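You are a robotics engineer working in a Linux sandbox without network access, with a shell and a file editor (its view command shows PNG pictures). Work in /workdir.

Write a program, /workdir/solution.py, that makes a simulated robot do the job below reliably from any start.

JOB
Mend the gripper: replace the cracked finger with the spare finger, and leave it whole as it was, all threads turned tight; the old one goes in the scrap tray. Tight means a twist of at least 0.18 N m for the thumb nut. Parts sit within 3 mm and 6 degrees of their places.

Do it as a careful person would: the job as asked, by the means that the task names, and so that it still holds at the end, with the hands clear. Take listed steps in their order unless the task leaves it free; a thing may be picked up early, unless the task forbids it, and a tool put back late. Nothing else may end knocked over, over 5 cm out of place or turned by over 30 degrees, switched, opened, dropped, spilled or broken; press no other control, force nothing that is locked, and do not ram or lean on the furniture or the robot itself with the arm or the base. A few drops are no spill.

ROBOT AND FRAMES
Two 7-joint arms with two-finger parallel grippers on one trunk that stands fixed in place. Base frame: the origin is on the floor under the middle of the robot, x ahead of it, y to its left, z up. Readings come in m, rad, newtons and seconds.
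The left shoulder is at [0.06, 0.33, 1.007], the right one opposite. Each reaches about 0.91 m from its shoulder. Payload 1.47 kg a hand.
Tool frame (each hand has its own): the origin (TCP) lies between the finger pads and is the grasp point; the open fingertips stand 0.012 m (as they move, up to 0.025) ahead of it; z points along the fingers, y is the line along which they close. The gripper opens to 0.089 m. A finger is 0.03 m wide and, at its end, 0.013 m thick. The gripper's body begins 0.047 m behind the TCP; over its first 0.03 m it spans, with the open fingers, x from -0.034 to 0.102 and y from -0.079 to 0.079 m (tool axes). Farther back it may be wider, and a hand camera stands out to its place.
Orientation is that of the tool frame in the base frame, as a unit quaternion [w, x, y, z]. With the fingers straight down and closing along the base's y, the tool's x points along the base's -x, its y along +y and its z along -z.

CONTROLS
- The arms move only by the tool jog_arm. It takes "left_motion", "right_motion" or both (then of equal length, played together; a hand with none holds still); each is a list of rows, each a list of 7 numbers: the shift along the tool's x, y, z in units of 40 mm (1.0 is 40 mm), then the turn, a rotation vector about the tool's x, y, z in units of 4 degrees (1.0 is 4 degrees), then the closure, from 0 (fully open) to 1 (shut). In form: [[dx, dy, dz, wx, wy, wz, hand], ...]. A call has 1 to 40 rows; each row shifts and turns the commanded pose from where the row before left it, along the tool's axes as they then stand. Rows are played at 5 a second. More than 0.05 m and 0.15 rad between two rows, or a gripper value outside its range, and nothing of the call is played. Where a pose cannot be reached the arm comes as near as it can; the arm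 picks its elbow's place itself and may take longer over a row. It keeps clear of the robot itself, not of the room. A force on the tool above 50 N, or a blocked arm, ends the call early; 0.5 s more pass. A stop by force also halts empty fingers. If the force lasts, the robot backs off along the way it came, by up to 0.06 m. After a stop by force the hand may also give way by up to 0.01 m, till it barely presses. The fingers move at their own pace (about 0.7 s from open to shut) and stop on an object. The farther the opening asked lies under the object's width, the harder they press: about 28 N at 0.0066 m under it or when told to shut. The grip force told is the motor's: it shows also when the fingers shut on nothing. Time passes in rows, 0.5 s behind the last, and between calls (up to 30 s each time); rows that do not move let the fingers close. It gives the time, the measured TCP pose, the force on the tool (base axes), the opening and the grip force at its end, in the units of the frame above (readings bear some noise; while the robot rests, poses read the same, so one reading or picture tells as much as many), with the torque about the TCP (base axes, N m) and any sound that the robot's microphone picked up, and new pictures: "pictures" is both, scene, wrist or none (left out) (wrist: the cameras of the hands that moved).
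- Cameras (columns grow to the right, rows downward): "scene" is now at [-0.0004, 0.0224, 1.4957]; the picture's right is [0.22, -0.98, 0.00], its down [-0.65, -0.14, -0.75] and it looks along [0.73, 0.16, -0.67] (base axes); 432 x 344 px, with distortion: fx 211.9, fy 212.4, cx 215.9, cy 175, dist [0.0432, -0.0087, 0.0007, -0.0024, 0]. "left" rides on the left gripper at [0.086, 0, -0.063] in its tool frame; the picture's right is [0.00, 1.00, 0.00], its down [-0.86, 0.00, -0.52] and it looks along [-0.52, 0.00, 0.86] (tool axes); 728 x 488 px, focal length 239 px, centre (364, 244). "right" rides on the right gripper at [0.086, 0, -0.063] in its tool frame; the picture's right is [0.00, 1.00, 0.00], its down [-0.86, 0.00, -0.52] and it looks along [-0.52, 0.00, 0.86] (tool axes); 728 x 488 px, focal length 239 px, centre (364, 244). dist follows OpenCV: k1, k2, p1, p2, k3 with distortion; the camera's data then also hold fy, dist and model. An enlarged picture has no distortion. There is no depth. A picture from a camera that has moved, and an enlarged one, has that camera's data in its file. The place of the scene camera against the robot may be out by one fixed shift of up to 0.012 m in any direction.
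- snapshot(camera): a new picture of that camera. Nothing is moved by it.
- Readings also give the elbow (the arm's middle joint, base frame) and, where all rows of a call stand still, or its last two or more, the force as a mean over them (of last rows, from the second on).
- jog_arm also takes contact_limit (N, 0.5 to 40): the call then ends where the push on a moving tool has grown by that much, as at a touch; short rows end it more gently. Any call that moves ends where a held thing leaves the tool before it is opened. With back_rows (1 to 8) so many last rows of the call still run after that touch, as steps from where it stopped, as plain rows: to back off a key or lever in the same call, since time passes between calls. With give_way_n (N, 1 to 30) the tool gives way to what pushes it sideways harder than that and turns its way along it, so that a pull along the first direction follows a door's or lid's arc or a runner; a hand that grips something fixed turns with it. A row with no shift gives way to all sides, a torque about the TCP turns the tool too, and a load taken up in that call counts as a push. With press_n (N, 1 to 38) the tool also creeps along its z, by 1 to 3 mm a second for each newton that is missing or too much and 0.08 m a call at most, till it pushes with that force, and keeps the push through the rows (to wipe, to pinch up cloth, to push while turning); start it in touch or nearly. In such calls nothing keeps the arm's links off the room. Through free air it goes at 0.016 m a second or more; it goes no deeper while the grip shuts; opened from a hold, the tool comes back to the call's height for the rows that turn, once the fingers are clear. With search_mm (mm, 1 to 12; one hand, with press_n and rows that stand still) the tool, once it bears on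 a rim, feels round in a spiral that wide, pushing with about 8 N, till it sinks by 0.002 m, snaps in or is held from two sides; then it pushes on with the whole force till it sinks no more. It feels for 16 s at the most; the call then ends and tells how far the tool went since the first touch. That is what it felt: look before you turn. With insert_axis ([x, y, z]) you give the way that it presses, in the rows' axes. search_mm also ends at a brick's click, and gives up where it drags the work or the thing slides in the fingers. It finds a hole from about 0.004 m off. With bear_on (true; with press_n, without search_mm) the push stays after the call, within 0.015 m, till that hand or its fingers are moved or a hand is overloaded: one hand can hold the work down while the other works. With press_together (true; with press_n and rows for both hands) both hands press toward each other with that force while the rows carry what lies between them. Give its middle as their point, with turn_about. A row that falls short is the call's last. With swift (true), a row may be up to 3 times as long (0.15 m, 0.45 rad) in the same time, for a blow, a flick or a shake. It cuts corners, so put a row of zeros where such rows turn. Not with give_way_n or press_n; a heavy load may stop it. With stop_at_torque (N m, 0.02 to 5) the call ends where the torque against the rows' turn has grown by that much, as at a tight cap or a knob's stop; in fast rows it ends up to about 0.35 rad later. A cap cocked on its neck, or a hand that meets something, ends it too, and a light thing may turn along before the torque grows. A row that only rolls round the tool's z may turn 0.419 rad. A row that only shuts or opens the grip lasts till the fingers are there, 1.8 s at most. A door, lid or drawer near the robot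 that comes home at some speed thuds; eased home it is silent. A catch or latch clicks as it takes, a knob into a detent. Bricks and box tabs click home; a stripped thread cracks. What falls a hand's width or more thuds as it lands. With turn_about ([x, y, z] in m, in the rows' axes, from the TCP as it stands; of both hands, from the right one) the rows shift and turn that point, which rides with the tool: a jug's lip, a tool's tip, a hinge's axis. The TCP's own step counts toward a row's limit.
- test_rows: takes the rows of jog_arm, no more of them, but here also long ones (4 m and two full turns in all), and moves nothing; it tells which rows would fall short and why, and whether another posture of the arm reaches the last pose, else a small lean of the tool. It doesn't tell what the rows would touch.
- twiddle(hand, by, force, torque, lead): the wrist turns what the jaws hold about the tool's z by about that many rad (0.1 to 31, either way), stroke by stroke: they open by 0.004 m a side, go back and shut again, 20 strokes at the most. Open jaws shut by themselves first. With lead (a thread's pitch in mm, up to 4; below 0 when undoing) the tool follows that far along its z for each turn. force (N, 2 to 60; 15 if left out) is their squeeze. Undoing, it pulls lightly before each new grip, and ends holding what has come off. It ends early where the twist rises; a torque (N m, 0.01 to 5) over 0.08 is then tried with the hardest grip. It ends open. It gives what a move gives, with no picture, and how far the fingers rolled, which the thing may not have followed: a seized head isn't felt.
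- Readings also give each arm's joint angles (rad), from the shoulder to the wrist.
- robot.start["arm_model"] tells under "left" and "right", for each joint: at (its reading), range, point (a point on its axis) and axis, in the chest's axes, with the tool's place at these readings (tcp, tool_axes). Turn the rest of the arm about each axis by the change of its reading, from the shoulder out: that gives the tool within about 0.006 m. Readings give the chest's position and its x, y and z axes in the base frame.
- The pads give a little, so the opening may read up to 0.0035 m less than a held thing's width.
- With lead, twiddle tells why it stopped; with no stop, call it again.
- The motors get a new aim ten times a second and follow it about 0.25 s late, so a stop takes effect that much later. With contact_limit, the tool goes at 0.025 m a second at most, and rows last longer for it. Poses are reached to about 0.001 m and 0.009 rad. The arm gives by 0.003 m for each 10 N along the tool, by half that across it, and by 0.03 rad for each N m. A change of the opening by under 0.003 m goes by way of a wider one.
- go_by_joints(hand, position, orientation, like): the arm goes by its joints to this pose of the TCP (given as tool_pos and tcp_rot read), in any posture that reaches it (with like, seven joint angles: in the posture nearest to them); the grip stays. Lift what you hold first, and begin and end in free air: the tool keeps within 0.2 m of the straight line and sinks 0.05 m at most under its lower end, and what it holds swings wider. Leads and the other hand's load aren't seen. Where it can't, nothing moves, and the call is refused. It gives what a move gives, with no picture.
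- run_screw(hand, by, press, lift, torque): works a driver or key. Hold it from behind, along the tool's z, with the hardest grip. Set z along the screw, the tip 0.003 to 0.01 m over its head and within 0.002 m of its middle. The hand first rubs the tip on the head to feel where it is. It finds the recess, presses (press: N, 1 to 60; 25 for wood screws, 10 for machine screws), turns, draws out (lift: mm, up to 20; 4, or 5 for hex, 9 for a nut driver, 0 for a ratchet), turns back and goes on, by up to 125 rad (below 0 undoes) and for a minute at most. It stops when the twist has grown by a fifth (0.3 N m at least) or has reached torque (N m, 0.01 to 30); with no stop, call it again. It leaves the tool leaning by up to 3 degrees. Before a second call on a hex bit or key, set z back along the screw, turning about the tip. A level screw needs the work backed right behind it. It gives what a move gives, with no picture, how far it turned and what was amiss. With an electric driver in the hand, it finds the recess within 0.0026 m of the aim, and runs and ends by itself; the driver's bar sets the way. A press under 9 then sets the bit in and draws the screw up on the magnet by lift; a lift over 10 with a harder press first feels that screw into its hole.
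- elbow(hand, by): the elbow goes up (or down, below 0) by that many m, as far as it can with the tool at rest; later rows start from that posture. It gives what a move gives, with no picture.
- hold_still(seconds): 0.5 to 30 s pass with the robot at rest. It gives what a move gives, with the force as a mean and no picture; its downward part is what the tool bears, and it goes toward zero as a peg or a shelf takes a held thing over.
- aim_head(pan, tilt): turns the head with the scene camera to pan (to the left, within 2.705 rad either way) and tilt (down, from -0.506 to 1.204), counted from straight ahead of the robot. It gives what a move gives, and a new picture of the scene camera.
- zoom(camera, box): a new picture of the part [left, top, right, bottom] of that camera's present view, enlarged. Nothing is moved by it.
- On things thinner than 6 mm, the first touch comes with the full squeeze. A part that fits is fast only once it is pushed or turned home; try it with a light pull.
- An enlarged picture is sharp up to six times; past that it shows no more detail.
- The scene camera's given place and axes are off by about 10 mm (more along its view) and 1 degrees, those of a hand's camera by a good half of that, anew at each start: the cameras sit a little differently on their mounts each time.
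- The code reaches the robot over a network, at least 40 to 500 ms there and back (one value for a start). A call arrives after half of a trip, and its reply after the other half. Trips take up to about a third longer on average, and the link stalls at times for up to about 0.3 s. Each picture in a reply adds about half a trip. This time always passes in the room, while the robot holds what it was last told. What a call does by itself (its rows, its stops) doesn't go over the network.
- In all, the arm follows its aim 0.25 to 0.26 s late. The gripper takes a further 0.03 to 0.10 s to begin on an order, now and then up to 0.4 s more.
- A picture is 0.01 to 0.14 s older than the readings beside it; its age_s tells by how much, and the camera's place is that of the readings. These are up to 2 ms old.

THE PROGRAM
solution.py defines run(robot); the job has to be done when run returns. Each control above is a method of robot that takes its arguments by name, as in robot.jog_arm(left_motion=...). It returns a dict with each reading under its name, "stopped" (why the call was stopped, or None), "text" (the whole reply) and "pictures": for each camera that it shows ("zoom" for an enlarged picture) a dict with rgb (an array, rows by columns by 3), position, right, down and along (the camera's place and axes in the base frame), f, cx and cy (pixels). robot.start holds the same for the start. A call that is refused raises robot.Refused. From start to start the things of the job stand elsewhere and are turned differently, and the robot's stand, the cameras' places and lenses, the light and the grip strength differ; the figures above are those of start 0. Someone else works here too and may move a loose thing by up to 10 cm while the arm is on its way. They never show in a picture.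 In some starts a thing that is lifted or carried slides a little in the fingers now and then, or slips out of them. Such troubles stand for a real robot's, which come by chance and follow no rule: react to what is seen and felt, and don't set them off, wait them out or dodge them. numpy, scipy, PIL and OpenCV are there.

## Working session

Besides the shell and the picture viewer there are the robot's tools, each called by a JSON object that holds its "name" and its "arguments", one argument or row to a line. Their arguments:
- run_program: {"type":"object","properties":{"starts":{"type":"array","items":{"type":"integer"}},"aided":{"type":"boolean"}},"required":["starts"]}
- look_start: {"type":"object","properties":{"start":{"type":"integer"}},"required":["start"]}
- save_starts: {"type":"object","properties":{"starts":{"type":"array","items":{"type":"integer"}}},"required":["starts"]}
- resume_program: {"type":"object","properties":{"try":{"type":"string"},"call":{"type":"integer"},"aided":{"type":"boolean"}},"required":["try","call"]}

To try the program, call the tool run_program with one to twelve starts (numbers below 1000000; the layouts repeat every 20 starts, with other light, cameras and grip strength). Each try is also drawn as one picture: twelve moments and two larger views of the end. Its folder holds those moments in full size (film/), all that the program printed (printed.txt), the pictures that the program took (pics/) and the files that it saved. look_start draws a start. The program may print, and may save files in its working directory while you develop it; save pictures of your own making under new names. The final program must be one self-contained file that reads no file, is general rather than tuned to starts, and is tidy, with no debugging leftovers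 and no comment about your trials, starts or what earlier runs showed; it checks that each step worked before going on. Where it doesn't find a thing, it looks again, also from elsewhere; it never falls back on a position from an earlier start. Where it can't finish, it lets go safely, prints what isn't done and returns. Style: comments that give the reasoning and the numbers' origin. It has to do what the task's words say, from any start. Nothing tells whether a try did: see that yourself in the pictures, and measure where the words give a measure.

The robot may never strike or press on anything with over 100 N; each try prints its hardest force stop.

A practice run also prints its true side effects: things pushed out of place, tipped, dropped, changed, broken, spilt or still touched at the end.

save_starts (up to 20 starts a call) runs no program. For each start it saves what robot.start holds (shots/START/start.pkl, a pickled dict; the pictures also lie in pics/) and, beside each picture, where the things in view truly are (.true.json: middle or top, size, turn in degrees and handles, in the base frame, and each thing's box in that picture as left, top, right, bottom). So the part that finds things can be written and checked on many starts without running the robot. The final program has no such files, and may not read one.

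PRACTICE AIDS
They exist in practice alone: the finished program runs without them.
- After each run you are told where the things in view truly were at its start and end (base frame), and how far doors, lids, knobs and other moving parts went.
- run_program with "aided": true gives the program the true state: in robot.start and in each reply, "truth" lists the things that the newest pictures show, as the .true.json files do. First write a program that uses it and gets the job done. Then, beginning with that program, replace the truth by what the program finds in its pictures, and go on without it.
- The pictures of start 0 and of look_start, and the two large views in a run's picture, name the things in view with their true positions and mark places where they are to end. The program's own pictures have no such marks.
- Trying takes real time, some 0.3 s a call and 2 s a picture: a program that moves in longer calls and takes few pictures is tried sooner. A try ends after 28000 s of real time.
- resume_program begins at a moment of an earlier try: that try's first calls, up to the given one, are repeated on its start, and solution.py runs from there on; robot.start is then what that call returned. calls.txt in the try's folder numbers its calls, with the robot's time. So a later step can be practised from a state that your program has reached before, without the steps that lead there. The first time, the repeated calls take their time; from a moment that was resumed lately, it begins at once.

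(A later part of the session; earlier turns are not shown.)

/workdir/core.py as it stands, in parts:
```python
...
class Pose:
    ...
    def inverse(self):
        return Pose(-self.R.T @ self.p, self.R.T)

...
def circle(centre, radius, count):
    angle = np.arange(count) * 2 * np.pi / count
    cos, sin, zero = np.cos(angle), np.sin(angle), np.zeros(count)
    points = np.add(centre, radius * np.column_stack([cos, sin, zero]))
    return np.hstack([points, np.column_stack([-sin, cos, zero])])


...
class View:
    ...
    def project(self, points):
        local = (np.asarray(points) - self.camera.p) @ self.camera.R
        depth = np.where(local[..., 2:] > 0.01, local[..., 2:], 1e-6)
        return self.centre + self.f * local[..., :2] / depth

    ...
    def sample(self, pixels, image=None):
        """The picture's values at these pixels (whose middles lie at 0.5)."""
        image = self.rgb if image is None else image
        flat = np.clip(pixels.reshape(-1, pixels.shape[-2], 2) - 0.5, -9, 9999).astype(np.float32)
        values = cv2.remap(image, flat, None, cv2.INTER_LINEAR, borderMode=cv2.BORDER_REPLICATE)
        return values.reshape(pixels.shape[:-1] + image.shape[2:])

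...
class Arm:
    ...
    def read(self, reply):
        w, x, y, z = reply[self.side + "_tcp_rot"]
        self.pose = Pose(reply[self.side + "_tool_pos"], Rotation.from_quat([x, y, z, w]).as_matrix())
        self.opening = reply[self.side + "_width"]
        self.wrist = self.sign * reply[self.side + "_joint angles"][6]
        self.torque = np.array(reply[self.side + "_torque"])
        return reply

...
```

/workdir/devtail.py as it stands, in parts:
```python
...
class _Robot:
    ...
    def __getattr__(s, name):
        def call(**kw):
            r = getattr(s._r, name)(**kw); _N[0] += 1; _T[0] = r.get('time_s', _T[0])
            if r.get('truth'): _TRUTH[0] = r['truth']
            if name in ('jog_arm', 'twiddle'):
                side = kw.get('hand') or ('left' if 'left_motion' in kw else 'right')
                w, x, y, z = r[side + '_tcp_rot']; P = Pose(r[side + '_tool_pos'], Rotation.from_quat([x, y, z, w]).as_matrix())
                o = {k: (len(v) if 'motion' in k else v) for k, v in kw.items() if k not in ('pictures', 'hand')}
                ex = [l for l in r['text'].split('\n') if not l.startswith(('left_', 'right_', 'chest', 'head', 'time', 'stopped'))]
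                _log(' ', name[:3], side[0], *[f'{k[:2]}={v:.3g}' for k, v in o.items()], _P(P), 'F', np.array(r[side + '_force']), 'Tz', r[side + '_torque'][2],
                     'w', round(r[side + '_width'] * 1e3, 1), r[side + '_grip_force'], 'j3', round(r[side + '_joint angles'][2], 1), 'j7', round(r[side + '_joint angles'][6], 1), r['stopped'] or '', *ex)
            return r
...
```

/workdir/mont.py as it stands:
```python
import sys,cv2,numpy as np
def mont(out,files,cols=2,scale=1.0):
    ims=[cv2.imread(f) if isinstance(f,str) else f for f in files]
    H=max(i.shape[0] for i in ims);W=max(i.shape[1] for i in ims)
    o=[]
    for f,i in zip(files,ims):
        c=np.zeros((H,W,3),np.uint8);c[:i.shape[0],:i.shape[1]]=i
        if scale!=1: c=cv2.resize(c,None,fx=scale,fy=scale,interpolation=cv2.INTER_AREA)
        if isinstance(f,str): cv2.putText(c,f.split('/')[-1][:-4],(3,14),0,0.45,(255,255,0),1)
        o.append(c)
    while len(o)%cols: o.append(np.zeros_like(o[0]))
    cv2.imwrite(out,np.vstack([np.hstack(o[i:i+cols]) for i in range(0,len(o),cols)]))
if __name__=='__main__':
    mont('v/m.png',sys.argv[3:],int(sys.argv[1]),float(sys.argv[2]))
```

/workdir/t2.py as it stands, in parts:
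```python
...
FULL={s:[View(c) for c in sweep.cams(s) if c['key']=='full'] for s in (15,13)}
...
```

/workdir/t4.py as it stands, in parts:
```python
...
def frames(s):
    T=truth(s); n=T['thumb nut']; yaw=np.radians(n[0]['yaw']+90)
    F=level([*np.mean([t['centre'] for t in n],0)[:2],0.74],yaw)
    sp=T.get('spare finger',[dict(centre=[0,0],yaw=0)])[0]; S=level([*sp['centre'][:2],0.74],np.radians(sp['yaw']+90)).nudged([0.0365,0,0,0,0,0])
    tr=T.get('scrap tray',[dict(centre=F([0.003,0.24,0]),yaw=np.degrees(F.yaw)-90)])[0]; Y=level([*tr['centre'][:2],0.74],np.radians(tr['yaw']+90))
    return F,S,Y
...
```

```bash
cd /workdir && wc -l src/*.py; cat runs/011_start0/log.txt | cut -c1-260
```

```text
   97 src/10_geometry.py
  175 src/20_shapes.py
  135 src/30_edges.py
   64 src/35_search.py
  148 src/40_arm.py
   50 src/50_terrain.py
  214 src/60_bench.py
  314 src/70_job.py
 1197 total
[  1    0.0] = calibrate left True [ 90.9  -0.3 -65.3]
[  2    0.0] = calibrate right True [ 80.7   2.6 -62.1]
[  2    0.0] = sweep gripper 0.21 [619.7  98.3 740. ] y-2.5 t0.0 0.6s
[  3    0.0] = sweep gripper 0.40 [617.7  98.3 740. ] y0.5 t0.0 0.2s
[  4   10.1]   jog r ri=29 [ 380.3 -390.8 1047.7] y-11.8 t0.4 F [ 0.4 -0.1 -0.7] Tz 0.0 w 88.9 0.0 j3 -0.1 j7 0.0  right joints allow a turn about the tool's z of: [4.363, -4.538]
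[  5   15.7]   jog l le=24 [598.6  96.5 911.7] y-23.4 t5.6 F [-0.2  0.4  0. ] Tz 0.04 w 88.8 0.2 j3 -0.9 j7 -0.3  left joints allow a turn about the tool's z of: [2.967, -3.665]
[  6   15.7] = sweep gripper 0.37 [659.7  99.8 740. ] y0.5 t0.0 0.2s
[  7   15.7] = measure left gripper   0.89 [659.2  98.8 741.4] y0.3 t0.4
[  8   15.7] > find scrap tray left
[  9   15.7] = sweep scrap tray 0.60 [  4.  274.9   0. ] y-0.3 t0.0 0.7s
[ 10   15.7] = measure left scrap tray   0.83 [  3.9 279.3  -3.7] y0.3 t0.0
[ 10   15.7] > find spare finger left
[ 11   15.7] = sweep spare finger 0.28 [-109.6 -201.5    0. ] y-80.3 t0.0 1.1s
[ 12   15.7] = measure left spare finger   0.85 [-109.4 -202.3    0.8] y-79.0 t0.9
[ 12   15.7] > bring thumb nut on the bench
[ 12   15.7] > unscrew
[ 13   21.7]   jog l le=2 [-60.7  33.8 170. ] y-23.7 t5.7 F [0.  0.5 0.4] Tz 0.02 w 88.8 0.1 j3 -0.9 j7 -0.3  left joints allow a turn about the tool's z of: [2.967, -3.665]
[ 14   23.4]   jog l le=2 [-60.7  33.8 170. ] y-23.7 t5.7 F [ 0.  -0.5 -1.5] Tz -0.02 w 41.9 0.1 j3 -0.9 j7 -0.3  left joints allow a turn about the tool's z of: [2.967, -3.665]
[ 15   25.3]   jog l le=6 [ -0.1   0.7 116.6] y-0.1 t0.2 F [0.7 0.9 0.1] Tz 0.0 w 41.9 0.2 j3 -0.8 j7 0.1  left joints allow a turn about the tool's z of: [3.491, -3.142]
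[ 16   25.3] = measure left gripper   0.88 [-0.4 37.9 -1.9] y-0.0 t0.4
[ 17   25.3] = measure left thumb nut   1.00 [-0.1  0.2 67.8] y0.0 t0.5
[ 17   25.3] = nut_rise -0.22
[ 18   29.7]   jog l le=14 co=6 [-1.9  1.3 90.5] y-0.1 t0.3 F [-0.6  0.5  0.5] Tz 0.03 w 41.9 0.0 j3 -0.8 j7 0.1  left joints allow a turn about the tool's z of: [3.491, -3.142]
[ 19   92.6]   twi l by=-15 le=-1 to=0.5 [-2.   1.2 93.9] y139.4 t0.6 F [-0.5  0.1 -0.7] Tz -0.01 w 38.9 0.1 j3 -0.6 j7 2.6  fingers rolled: -14.992 strokes: 6
[ 20   93.7]   jog l le=2 [ -2.2   0.3 120.6] y139.3 t0.6 F [-0.5 -0.4  0.1] Tz 0.02 w 38.9 0.1 j3 -0.6 j7 2.6  left joints allow a turn about the tool's z of: [6.109, -0.524]
[ 21   94.9]   jog l le=2 [ -1.3  -0.3 119.3] y139.4 t0.6 F [ 0.1 -0.5 -0.3] Tz 0.01 w 41.7 0.2 j3 -0.6 j7 2.6  left joints allow a turn about the tool's z of: [6.109, -0.524]
[ 22  100.0]   jog l le=22 [ -2.2   1.4 118.1] y-0.1 t0.2 F [ 0.1 -0.1  1.1] Tz -0.01 w 41.7 0.1 j3 -0.1 j7 0.4  left joints allow a turn about the tool's z of: [3.665, -2.967]
[ 23  100.0] = measure left gripper   0.88 [-1.6 37.2 -1.7] y-0.2 t0.4
[ 24  100.0] = measure left thumb nut   1.00 [-0.1 -0.  70.5] y0.0 t0.5
[ 24  100.0] = nut_rise 2.54
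[ 25  104.4]   jog l le=14 co=6 [-1.4  1.5 92.8] y-0.1 t0.5 F [ 0.6  0.  -0.1] Tz -0.01 w 41.7 0.0 j3 -0.1 j7 0.4  left joints allow a turn about the tool's z of: [3.84, -2.967]
[ 26  168.6]   twi l by=-15 le=-1 to=0.5 [-0.6  2.6 96.5] y139.6 t0.9 F [ 0.7 -0.1  0.8] Tz 0.0 w 37.8 0.0 j3 -0.4 j7 2.7  fingers rolled: -14.992 strokes: 6
[ 27  169.9]   jog l le=3 [ -1.9  -0.3 122.8] y139.6 t1.0 F [ 0.3  1.  -0.2] Tz -0.01 w 37.8 0.0 j3 -0.4 j7 2.7  left joints allow a turn about the tool's z of: [6.283, -0.524]
[ 28  171.1]   jog l le=2 [ -1.9  -0.4 122.7] y139.6 t1.0 F [ 0.7 -0.5 -0.3] Tz 0.0 w 42.0 0.1 j3 -0.4 j7 2.7  left joints allow a turn about the tool's z of: [6.283, -0.524]
[ 29  176.2]   jog l le=22 [  0.3   2.1 120.2] y-0.3 t0.0 F [ 0.2 -0.1 -0.5] Tz -0.01 w 42.0 0.1 j3 0.0 j7 0.4  left joints allow a turn about the tool's z of: [3.84, -2.967]
[ 30  176.2] = measure left gripper   0.86 [-0.5 37.  -1.9] y-0.2 t0.4
[ 31  176.2] = measure left thumb nut   1.00 [-0.1  0.  72.8] y0.0 t0.6
[ 31  176.2] = nut_rise 4.81
[ 32  180.6]   jog l le=14 co=6 [-1.1  1.2 96.2] y-0.2 t0.0 F [-0.3 -0.4 -0.1] Tz 0.01 w 42.0 0.0 j3 0.0 j7 0.4  left joints allow a turn about the tool's z of: [3.84, -2.967]
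[ 33  231.4]   twi l by=-11.5 le=-1 to=0.5 [-2.2  1.8 96.8] y118.2 t0.4 F [-1.8 -0.6 -0.4] Tz -0.01 w 38.6 0.1 j3 -0.3 j7 2.3  fingers rolled: -11.502 strokes: 5
[ 33  231.4] > pick thumb nut on the bench
[ 33  231.4] = plan_grasp thumb nut on the bench left [  0.   0. 101.] y-1.4 t0.0 open 0.042
[ 34  232.8]   jog l le=3 [ -3.4   2.7 126.3] y118.2 t0.5 F [ 0.7 -0.1  0.3] Tz -0.01 w 38.6 0.0 j3 -0.3 j7 2.3  left joints allow a turn about the tool's z of: [5.934, -0.873]
[ 35  233.9]   jog l le=2 [ -3.4   2.8 126.4] y118.2 t0.5 F [-0.4 -0.1 -0.8] Tz -0.02 w 41.6 0.1 j3 -0.3 j7 2.3  left joints allow a turn about the tool's z of: [5.934, -0.873]
[ 36  238.5]   jog l le=19 [  1.7  -1.1 124.9] y-1.2 t0.2 F [ 0.7 -0.4  0.2] Tz 0.0 w 41.6 0.1 j3 0.0 j7 0.4  left joints allow a turn about the tool's z of: [3.84, -2.967]
[ 37  238.5] = measure left gripper   0.00 None
[ 38  238.5] = measure left thumb nut   1.00 [-1.   1.1 71.7] y0.0 t0.6
[ 38  238.5] = plan_grasp thumb nut on the bench left [-1.2  1.3 98.7] y-1.4 t0.6 open 0.042
[ 39  243.3]   jog l le=16 co=6 [-2.   1.2 98.5] y-1.6 t0.2 F [-0.2 -0.5  0.5] Tz -0.02 w 41.6 0.1 j3 0.0 j7 0.4  left joints allow a turn about the tool's z of: [3.84, -2.967]
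[ 40  244.8]   jog l le=2 [-2.   1.2 98.5] y-1.6 t0.3 F [0.2 0.7 0.1] Tz -0.01 w 25.7 27.5 j3 0.0 j7 0.4  left joints allow a turn about the tool's z of: [3.84, -2.967]
[ 41  246.5]   jog l le=5 co=6 [ -0.7   1.9 106.6] y-1.6 t0.3 F [ 0.3 -0.1 -0.5] Tz -0.01 w 25.7 27.7 j3 0.0 j7 0.4  left joints allow a turn about the tool's z of: [3.84, -2.967]
[ 41  246.5] > place left on the bench
[ 42  246.5] = measure left thumb nut   1.00 [-0.8  1.9 80.3] y-1.6 t0.5
[ 42  246.5] = inspect left True [-0.3 -0.1 26.3] pitch -0.2
[ 43  250.3]   jog l le=10 [ -20.6 -123.6   62.1] y-34.0 t0.2 F [-0.8  0.9  0.7] Tz 0.02 w 25.7 27.3 j3 0.1 j7 0.1  left joints allow a turn about the tool's z of: [3.316, -3.316]
[ 44  250.3] = measure left scrap tray   0.96 [ -0.9 286.2  -4.9] y0.9 t0.0
[ 45  250.3] = measure left thumb nut   1.00 [ -20.9 -123.3   35.7] y-34.0 t0.1
[ 45  250.3] = inspect left True [-0.3 -0.1 26.4] pitch -0.1
[ 46  256.2]   jog l le=20 co=6 [ -19.4 -125.6   24.6] y-34.5 t0.2 F [-0.7 -0.1 -0.9] Tz 0.0 w 25.7 28.1 j3 0.1 j7 0.1  left joints allow a turn about the tool's z of: [3.316, -3.316]
[ 47  257.5]   jog l le=2 [ -19.3 -125.7   24.9] y-34.5 t0.2 F [-0.6 -0.7  0.8] Tz 0.0 w 39.5 0.0 j3 0.1 j7 0.1  left joints allow a turn about the tool's z of: [3.316, -3.316]
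[ 48  258.9]   jog l le=3 [ -19.  -124.2   61.2] y-34.5 t0.1 F [0.6 0.2 0. ] Tz -0.01 w 39.5 0.0 j3 0.1 j7 0.1  left joints allow a turn about the tool's z of: [3.316, -3.316]
[ 49  258.9] = measure left thumb nut   1.00 [ -18.7 -125.8   -2.1] y-34.5 t0.6
[ 49  258.9] > bring collar on the bench
[ 49  258.9] > pick collar on the bench
[ 49  258.9] = plan_grasp collar on the bench left [ 0.  0. 87.] y-1.4 t0.0 open 0.039
[ 50  261.9]   jog l le=9 [ -1.9  -2.9 107.7] y-1.5 t0.1 F [-0.6 -0.8 -0.1] Tz -0.02 w 39.5 0.2 j3 0.0 j7 0.4  left joints allow a turn about the tool's z of: [3.84, -2.967]
[ 51  261.9] = measure left gripper   0.87 [-2.2 35.1 -1.8] y-0.1 t0.3
[ 52  261.9] = measure left collar   1.00 [ 0.8  0.2 61. ] y0.0 t0.3
[ 52  261.9] = plan_grasp collar on the bench left [ 0.6  0.3 88. ] y-1.4 t0.3 open 0.039
[ 53  266.0]   jog l le=13 co=6 [-0.6  0.9 87.4] y-1.5 t0.2 F [0.4 0.2 1.2] Tz 0.0 w 39.5 0.1 j3 0.0 j7 0.4  left joints allow a turn about the tool's z of: [3.84, -2.967]
[ 54  267.3]   jog l le=2 [-0.6  0.9 87.4] y-1.5 t0.2 F [ 1.1 -0.2  0.8] Tz -0.01 w 22.8 27.7 j3 0.0 j7 0.4  left joints allow a turn about the tool's z of: [3.84, -2.967]
[ 55  270.1]   jog l le=10 co=6 [ -0.8   1.7 107. ] y-1.5 t0.2 F [-1.  -0.6 -0.2] Tz 0.01 w 22.8 27.8 j3 0.0 j7 0.4  left joints allow a turn about the tool's z of: [3.84, -2.967]
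[ 55  270.1] > place left on the bench
[ 56  270.1] = measure left collar   1.00 [-1.3  1.8 79. ] y-1.5 t0.4
[ 56  270.1] = inspect left True [-0.6 -0.1 28. ] pitch -0.3
[ 57  274.7]   jog l le=14 [-59.6 -65.5  64. ] y-77.2 t0.1 F [0.3 0.1 0.6] Tz 0.02 w 22.8 28.1 j3 0.3 j7 -0.7  left joints allow a turn about the tool's z of: [2.618, -4.189]
[ 58  274.7] = measure left scrap tray   0.00 None
[ 59  274.7] = measure left collar   1.00 [-59.7 -64.9  36. ] y-77.2 t0.4
[ 59  274.7] = inspect left True [-0.6 -0.  28. ] pitch -0.3
[ 60  280.8]   jog l le=21 co=6 [-59.9 -66.1  26.8] y-77.8 t0.6 F [-0.2  0.2  1.4] Tz 0.01 w 22.8 27.8 j3 0.3 j7 -0.6  left joints allow a turn about the tool's z of: [2.618, -4.189]
[ 61  282.2]   jog l le=2 [-60.  -66.2  26.8] y-77.8 t0.6 F [ 0.2 -1.1  0.2] Tz 0.0 w 37.0 0.1 j3 0.3 j7 -0.6  left joints allow a turn about the tool's z of: [2.618, -4.189]
[ 62  283.5]   jog l le=3 [-59.  -65.2  58.5] y-77.8 t0.4 F [-0.2 -0.3  0. ] Tz -0.03 w 37.0 0.1 j3 0.3 j7 -0.7  left joints allow a turn about the tool's z of: [2.618, -4.189]
[ 63  283.5] = measure left collar   0.89 [-59.1 -68.7   1.6] y-77.8 t0.3
[ 63  283.5] > bring cracked finger in the scrap tray
[ 63  283.5] > pick cracked finger in the scrap tray
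[ 63  283.5] = plan_grasp cracked finger in the scrap tray left [-29.  -0.  75.] y0.0 t0.0 open 0.036
[ 64  287.5]   jog l le=14 [-29.6   0.3 110.2] y0.0 t0.1 F [0.1 0.1 0.5] Tz -0.05 w 37.0 0.0 j3 0.0 j7 0.5  left joints allow a turn about the tool's z of: [3.84, -2.967]
[ 65  287.5] = measure left gripper   0.87 [-1.2 37.4 -2.1] y0.0 t0.2
[ 66  287.5] = measure left cracked finger   0.87 [ 0.1 -0.6 49.4] y-0.4 t1.7
[ 66  287.5] = plan_grasp cracked finger in the scrap tray left [-29.7  -0.3  75.5] y-0.4 t1.7 open 0.036
[ 67  293.2]   jog l le=20 co=6 [-32.4   0.5  75.1] y-0.3 t2.2 F [-1.  -0.2 -0.2] Tz 0.0 w 37.0 0.0 j3 0.0 j7 0.5  left joints allow a turn about the tool's z of: [4.014, -2.967]
[ 68  294.5]   jog l le=2 [-32.4   0.5  75.2] y-0.3 t2.2 F [-0.2  0.1 -0.5] Tz 0.0 w 20.2 28.5 j3 0.0 j7 0.5  left joints allow a turn about the tool's z of: [4.014, -2.967]
[ 69  298.7]   jog l le=17 co=6 [-32.1   1.4 110. ] y-0.3 t2.2 F [-0.3 -0.7 -0.4] Tz 0.03 w 20.2 27.6 j3 0.0 j7 0.5  left joints allow a turn about the tool's z of: [3.84, -2.967]
[ 69  298.7] > place left in the scrap tray
[ 70  298.7] = measure left cracked finger   0.75 [-1.5  1.2 83. ] y-0.2 t1.5
[ 70  298.7] = inspect left True [29.5 -0.1 28.1] pitch 0.8
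[ 71  303.5]   jog l le=18 [  7.2 286.1  64.9] y0.6 t0.8 F [-0.4  0.3  0.3] Tz -0.02 w 20.2 28.1 j3 -0.0 j7 -0.0  left joints allow a turn about the tool's z of: [3.491, -3.491]
[ 72  303.5] = measure left scrap tray   0.75 [ -0.9 280.1  -8.5] y0.1 t0.0
[ 73  303.5] = measure left cracked finger   0.81 [ 37.2 286.6  37.4] y0.8 t0.2
[ 73  303.5] = inspect left True [29.7 -0.2 27.9] pitch 0.6
[ 74  310.1]   jog l le=26 co=6 [  7.3 279.3  31. ] y0.0 t0.8 F [-0.3  0.4  1.5] Tz -0.04 w 20.2 27.8 j3 -0.0 j7 -0.0 stopped in row 24 (left hand): the force on the tool changed by as much as was asked; the commanded pose now lies on the row's line, as far al
[ 76  313.4]   jog l le=7 co=6 [  6.2 279.9  40.7] y-0.1 t0.7 F [ 0.5  0.5 -1. ] Tz 0.02 w 20.2 27.6 j3 -0.0 j7 -0.0  left joints allow a turn about the tool's z of: [3.491, -3.491]
[ 77  313.4] = measure left cracked finger   0.75 [ 35.7 280.1  12.7] y0.1 t0.4
[ 77  313.4] = inspect left True [29.3 -0.1 28.3] pitch 0.8
[ 78  316.8]   jog l le=11 co=6 [  6.5 279.7  30.7] y-0.1 t0.6 F [-0.1  0.5  1.3] Tz 0.0 w 20.2 28.7 j3 -0.0 j7 -0.0 stopped in row 11 (left hand): the force on the tool changed by as much as was asked; the commanded pose now lies on the row's line, as far alo
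[ 80  320.2]   jog l le=7 co=6 [  4.9 279.8  42. ] y-0.1 t0.5 F [ 0.7  0.7 -0.1] Tz 0.02 w 20.2 27.6 j3 -0.0 j7 -0.0  left joints allow a turn about the tool's z of: [3.491, -3.491]
[ 81  320.2] = measure left cracked finger   0.80 [ 34.6 279.8  14.2] y0.1 t0.3
[ 81  320.2] = inspect left True [29.5 -0.2 28. ] pitch 0.6
[ 82  323.7]   jog l le=12 co=6 [  8.7 279.7  30.8] y-0.1 t1.2 F [-0.5 -0.6  0.3] Tz -0.02 w 20.2 28.0 j3 -0.0 j7 -0.0 stopped in row 11 (left hand): the force on the tool changed by as much as was asked; the commanded pose now lies on the row's line, as far a
[ 84  327.0]   jog l le=7 co=6 [  7.7 281.1  41.6] y-0.1 t0.5 F [-0.1 -0.1  0.3] Tz 0.0 w 20.2 27.9 j3 -0.0 j7 -0.0  left joints allow a turn about the tool's z of: [3.491, -3.491]
[ 85  327.0] = measure left cracked finger   0.84 [ 37.3 281.3  13.6] y0.1 t0.3
[ 85  327.0] = inspect left True [29.4 -0.1 28.2] pitch 0.7
[ 86  330.6]   jog l le=13 co=6 [  4.7 278.8  30.4] y-0.1 t1.3 F [-1.5  0.3  0.1] Tz 0.0 w 20.2 28.2 j3 -0.0 j7 -0.0 stopped in row 12 (left hand): the force on the tool changed by as much as was asked; the commanded pose now lies on the row's line, as far alo
[ 88  334.0]   jog l le=7 co=6 [  6.2 279.8  41.6] y-0.1 t1.3 F [ 0.2  0.1 -0.2] Tz 0.03 w 20.2 27.7 j3 -0.0 j7 -0.0  left joints allow a turn about the tool's z of: [3.491, -3.665]
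[ 89  334.0] = measure left cracked finger   0.78 [ 36.3 279.8  14.2] y0.1 t0.7
[ 89  334.0] = inspect left True [29.5 -0.2 28. ] pitch 0.7
[ 90  337.5]   jog l le=12 co=6 [  5.7 280.6  30.2] y-0.5 t0.8 F [-0.3 -0.4  0.3] Tz -0.01 w 20.2 27.5 j3 -0.0 j7 -0.0 stopped in row 11 (left hand): the force on the tool changed by as much as was asked; the commanded pose now lies on the row's line, as far a
[ 92  340.9]   jog l le=7 co=6 [  5.1 280.   41.9] y-0.5 t0.3 F [ 0.   0.2 -0.7] Tz 0.01 w 20.2 27.9 j3 -0.0 j7 -0.0  left joints allow a turn about the tool's z of: [3.491, -3.491]
[ 93  340.9] = measure left cracked finger   0.81 [ 34.6 279.9  13.9] y-0.3 t0.5
[ 93  340.9] = inspect left True [29.4 -0.1 28.1] pitch 0.7
[ 94  344.3]   jog l le=12 co=6 [  5.7 280.9  30.3] y-0.2 t1.3 F [-1.2  0.2  0.1] Tz 0.02 w 20.2 27.7 j3 -0.0 j7 -0.0 stopped in row 11 (left hand): the force on the tool changed by as much as was asked; the commanded pose now lies on the row's line, as far al
[ 96  347.6]   jog l le=7 co=6 [  6.1 280.2  41.4] y-0.2 t1.3 F [ 0.3 -0.2 -0.6] Tz -0.03 w 20.2 27.9 j3 -0.0 j7 -0.0  left joints allow a turn about the tool's z of: [3.491, -3.491]
[ 97  347.6] = measure left cracked finger   0.78 [ 36.1 280.3  14. ] y0.0 t0.6
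[ 97  347.6] = inspect left True [29.4 -0.2 28.1] pitch 0.7
[ 98  351.1]   jog l le=12 co=6 [  6.4 279.6  29.5] y0.1 t0.8 F [0.4 0.5 1.1] Tz 0.01 w 20.2 28.1 j3 -0.0 j7 -0.0 stopped in row 11 (left hand): the force on the tool changed by as much as was asked; the commanded pose now lies on the row's line, as far along 
[100  354.5]   jog l le=7 co=6 [  5.9 279.1  41.9] y0.3 t0.3 F [-0.2  0.5 -0.8] Tz 0.01 w 20.2 27.7 j3 -0.0 j7 -0.0  left joints allow a turn about the tool's z of: [3.491, -3.491]
[100  354.5] > place left on the bench
[101  354.5] = measure left cracked finger   0.78 [ 35.4 279.4  13.9] y0.5 t0.5
[101  354.5] = inspect left True [29.4 -0.2 28.1] pitch 0.7
[102  358.3]   jog l le=10 [-101.8  158.6   63.8] y-13.3 t0.7 F [ 1.   0.3 -0.8] Tz 0.02 w 20.2 27.7 j3 0.1 j7 0.0  left joints allow a turn about the tool's z of: [3.665, -3.665]
[103  358.3] = measure left scrap tray   0.72 [  1.7 282.   -4.8] y0.5 t0.0
[104  358.3] = measure left cracked finger   0.81 [-72.8 152.   36.1] y-13.0 t0.2
[104  358.3] = inspect left True [29.4 -0.2 28. ] pitch 0.5
[105  364.8]   jog l le=22 co=6 [-99.1 154.9  26.1] y-13.3 t1.0 F [-0.2  0.3  1.5] Tz 0.02 w 20.2 28.3 j3 0.1 j7 0.0  left joints allow a turn about the tool's z of: [3.665, -3.665]
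[106  366.5]   jog l le=2 [-99.4 154.7  26.3] y-13.2 t0.7 F [ 0.2 -0.1 -0.2] Tz 0.0 w 34.1 0.0 j3 0.1 j7 0.0  left joints allow a turn about the tool's z of: [3.665, -3.665]
[107  367.9]   jog l le=3 [-100.4  153.8   63.1] y-13.2 t0.7 F [ 0.  -0.2  0.2] Tz 0.03 w 34.1 0.0 j3 0.1 j7 0.0  left joints allow a turn about the tool's z of: [3.665, -3.665]
[108  367.9] = measure left cracked finger   0.87 [-70.5 148.1   0.1] y-12.9 t0.7
[109  373.0]   jog l le=19 [-276.2  326.4  305.1] y11.2 t0.4 F [ 0.2 -0.1 -0.2] Tz 0.03 w 34.1 0.1 j3 -0.1 j7 0.1  left joints allow a turn about the tool's z of: [4.538, -4.363]
[109  373.0] stud [659.1  63.1 741.4] 0.3129502684664215
```

```bash
cd /workdir && python3 mont.py 4 0.62 runs/011_start0/fit{001,007,010,012,016,017,037,038,042,044,052,056,063,066,070,072}.jpg; python3 - <<'E'
s=open('/workdir/devtail.py').read()
s=s.replace("'time', 'stopped'))]","'time', 'stopped', 'left joints', 'right joints'))]").replace("r['stopped'] or '', *ex)","(r['stopped'] or '').replace('the force on the tool changed by as much as was asked','TOUCH')[:150].split('; the commanded')[0], *ex)")
open('/workdir/devtail.py','w').write(s)
E
grep -m1 "stopped in row 24" runs/011_start0/log.txt
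```

```text
[ 74  310.1]   jog l le=26 co=6 [  7.3 279.3  31. ] y0.0 t0.8 F [-0.3  0.4  1.5] Tz -0.04 w 20.2 27.8 j3 -0.0 j7 -0.0 stopped in row 24 (left hand): the force on the tool changed by as much as was asked; the commanded pose now lies on the row's line, as far along as the tool got left joints allow a turn about the tool's z of: [3.491, -3.491]
```

View /workdir/v/m.png

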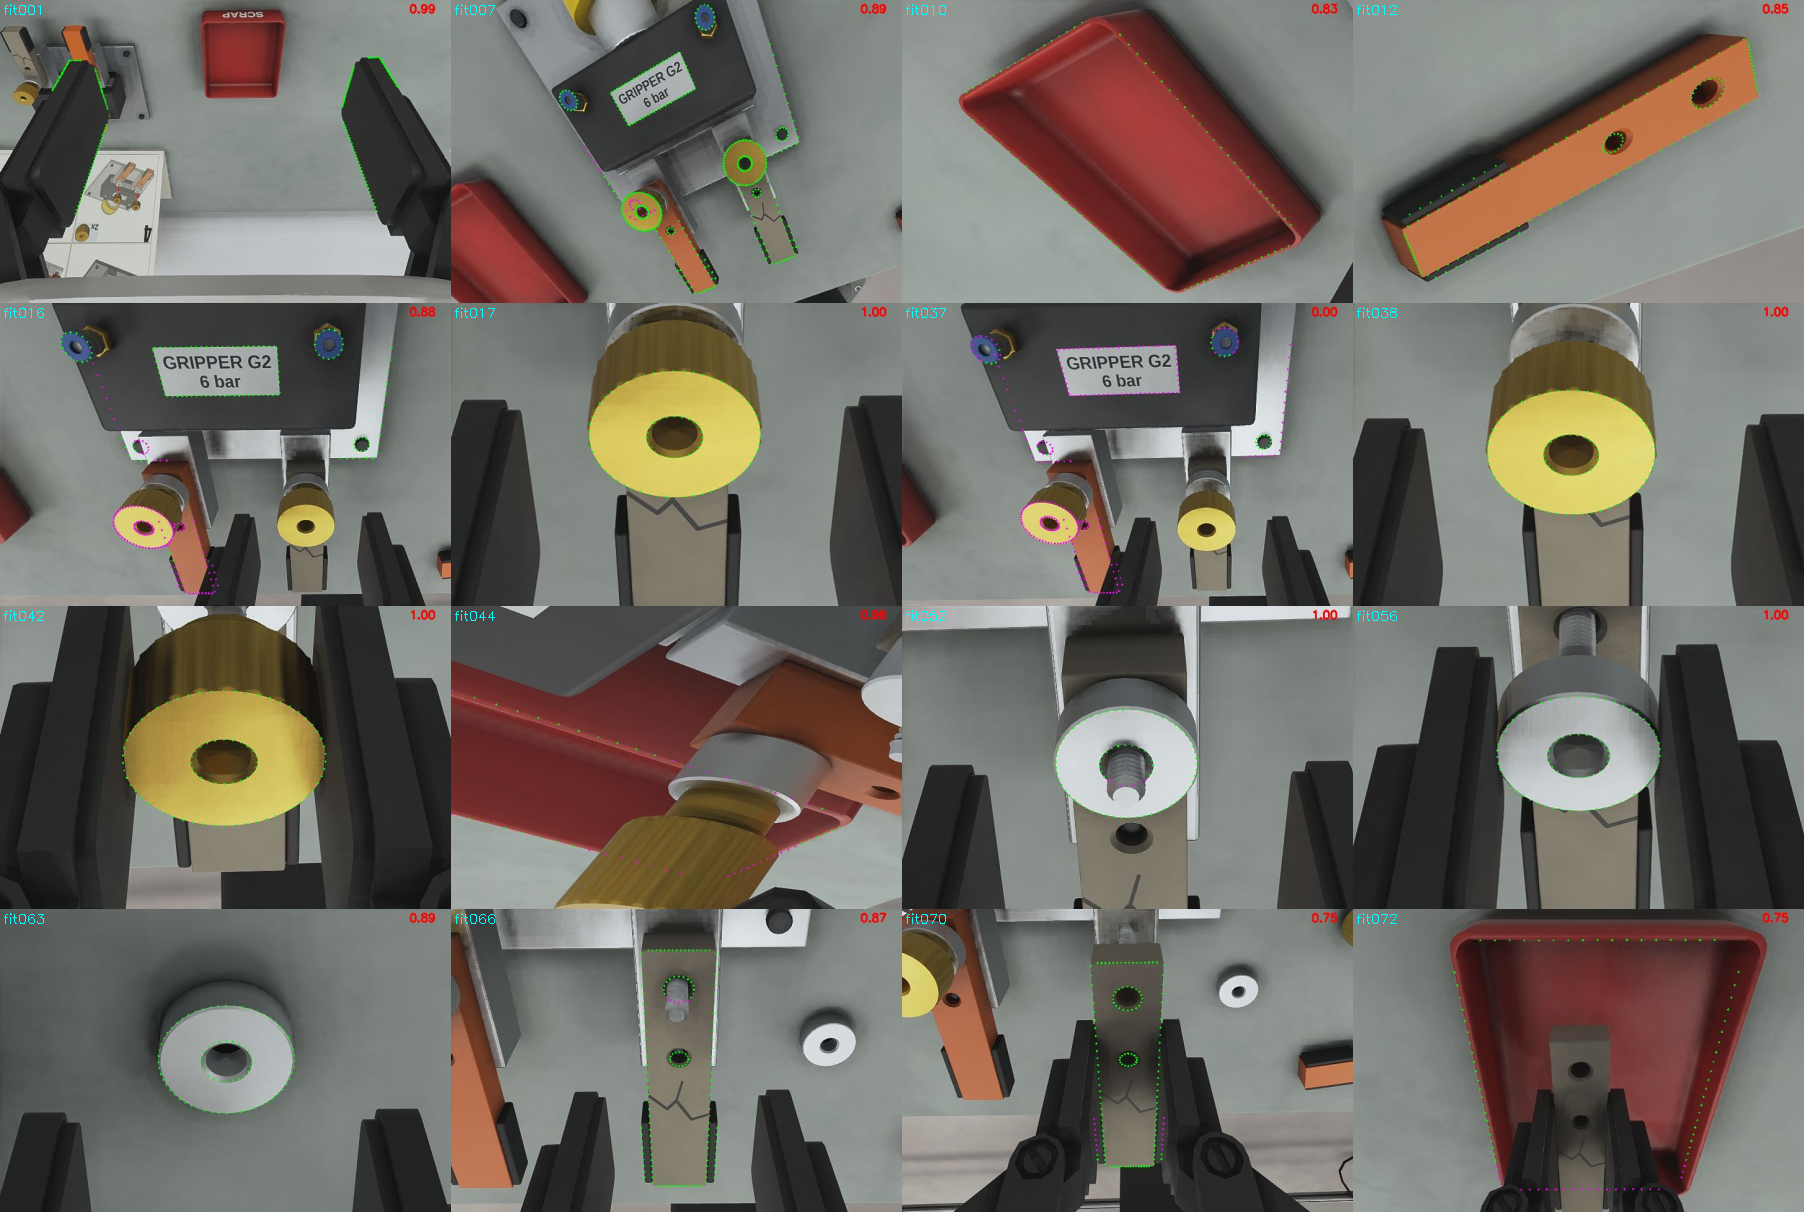

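```bash
cd /workdir && cat > t7.py <<'E'
from t2 import *
from t4 import frames
from mont import mont
ims=[]
for s in (15,13):
    F,S,Y=frames(s); T=F.inverse()@Y
    for v in FULL[s][:4]:
        X,Yy=np.meshgrid(np.arange(0.09,-0.09,-0.0004),np.arange(0.07,-0.07,-0.0004),indexing='ij')
        im=v.sample(v.project(T(np.stack([X,Yy,0*X+0.028],-1)))).astype(np.uint8)[...,::-1].copy()
        for k in range(0,450,12):
            for y in(0.055,-0.055): cv2.circle(im,(int((0.07-y)/0.0004),k),1,(0,255,0))
            for x in(0.075,-0.075): cv2.circle(im,(k,int((0.09-x)/0.0004)),1,(0,255,0))
        ims.append(im)
mont('v/m.png',ims,4,1.2)
E
python3 t7.py
```

```text
(no output)
```

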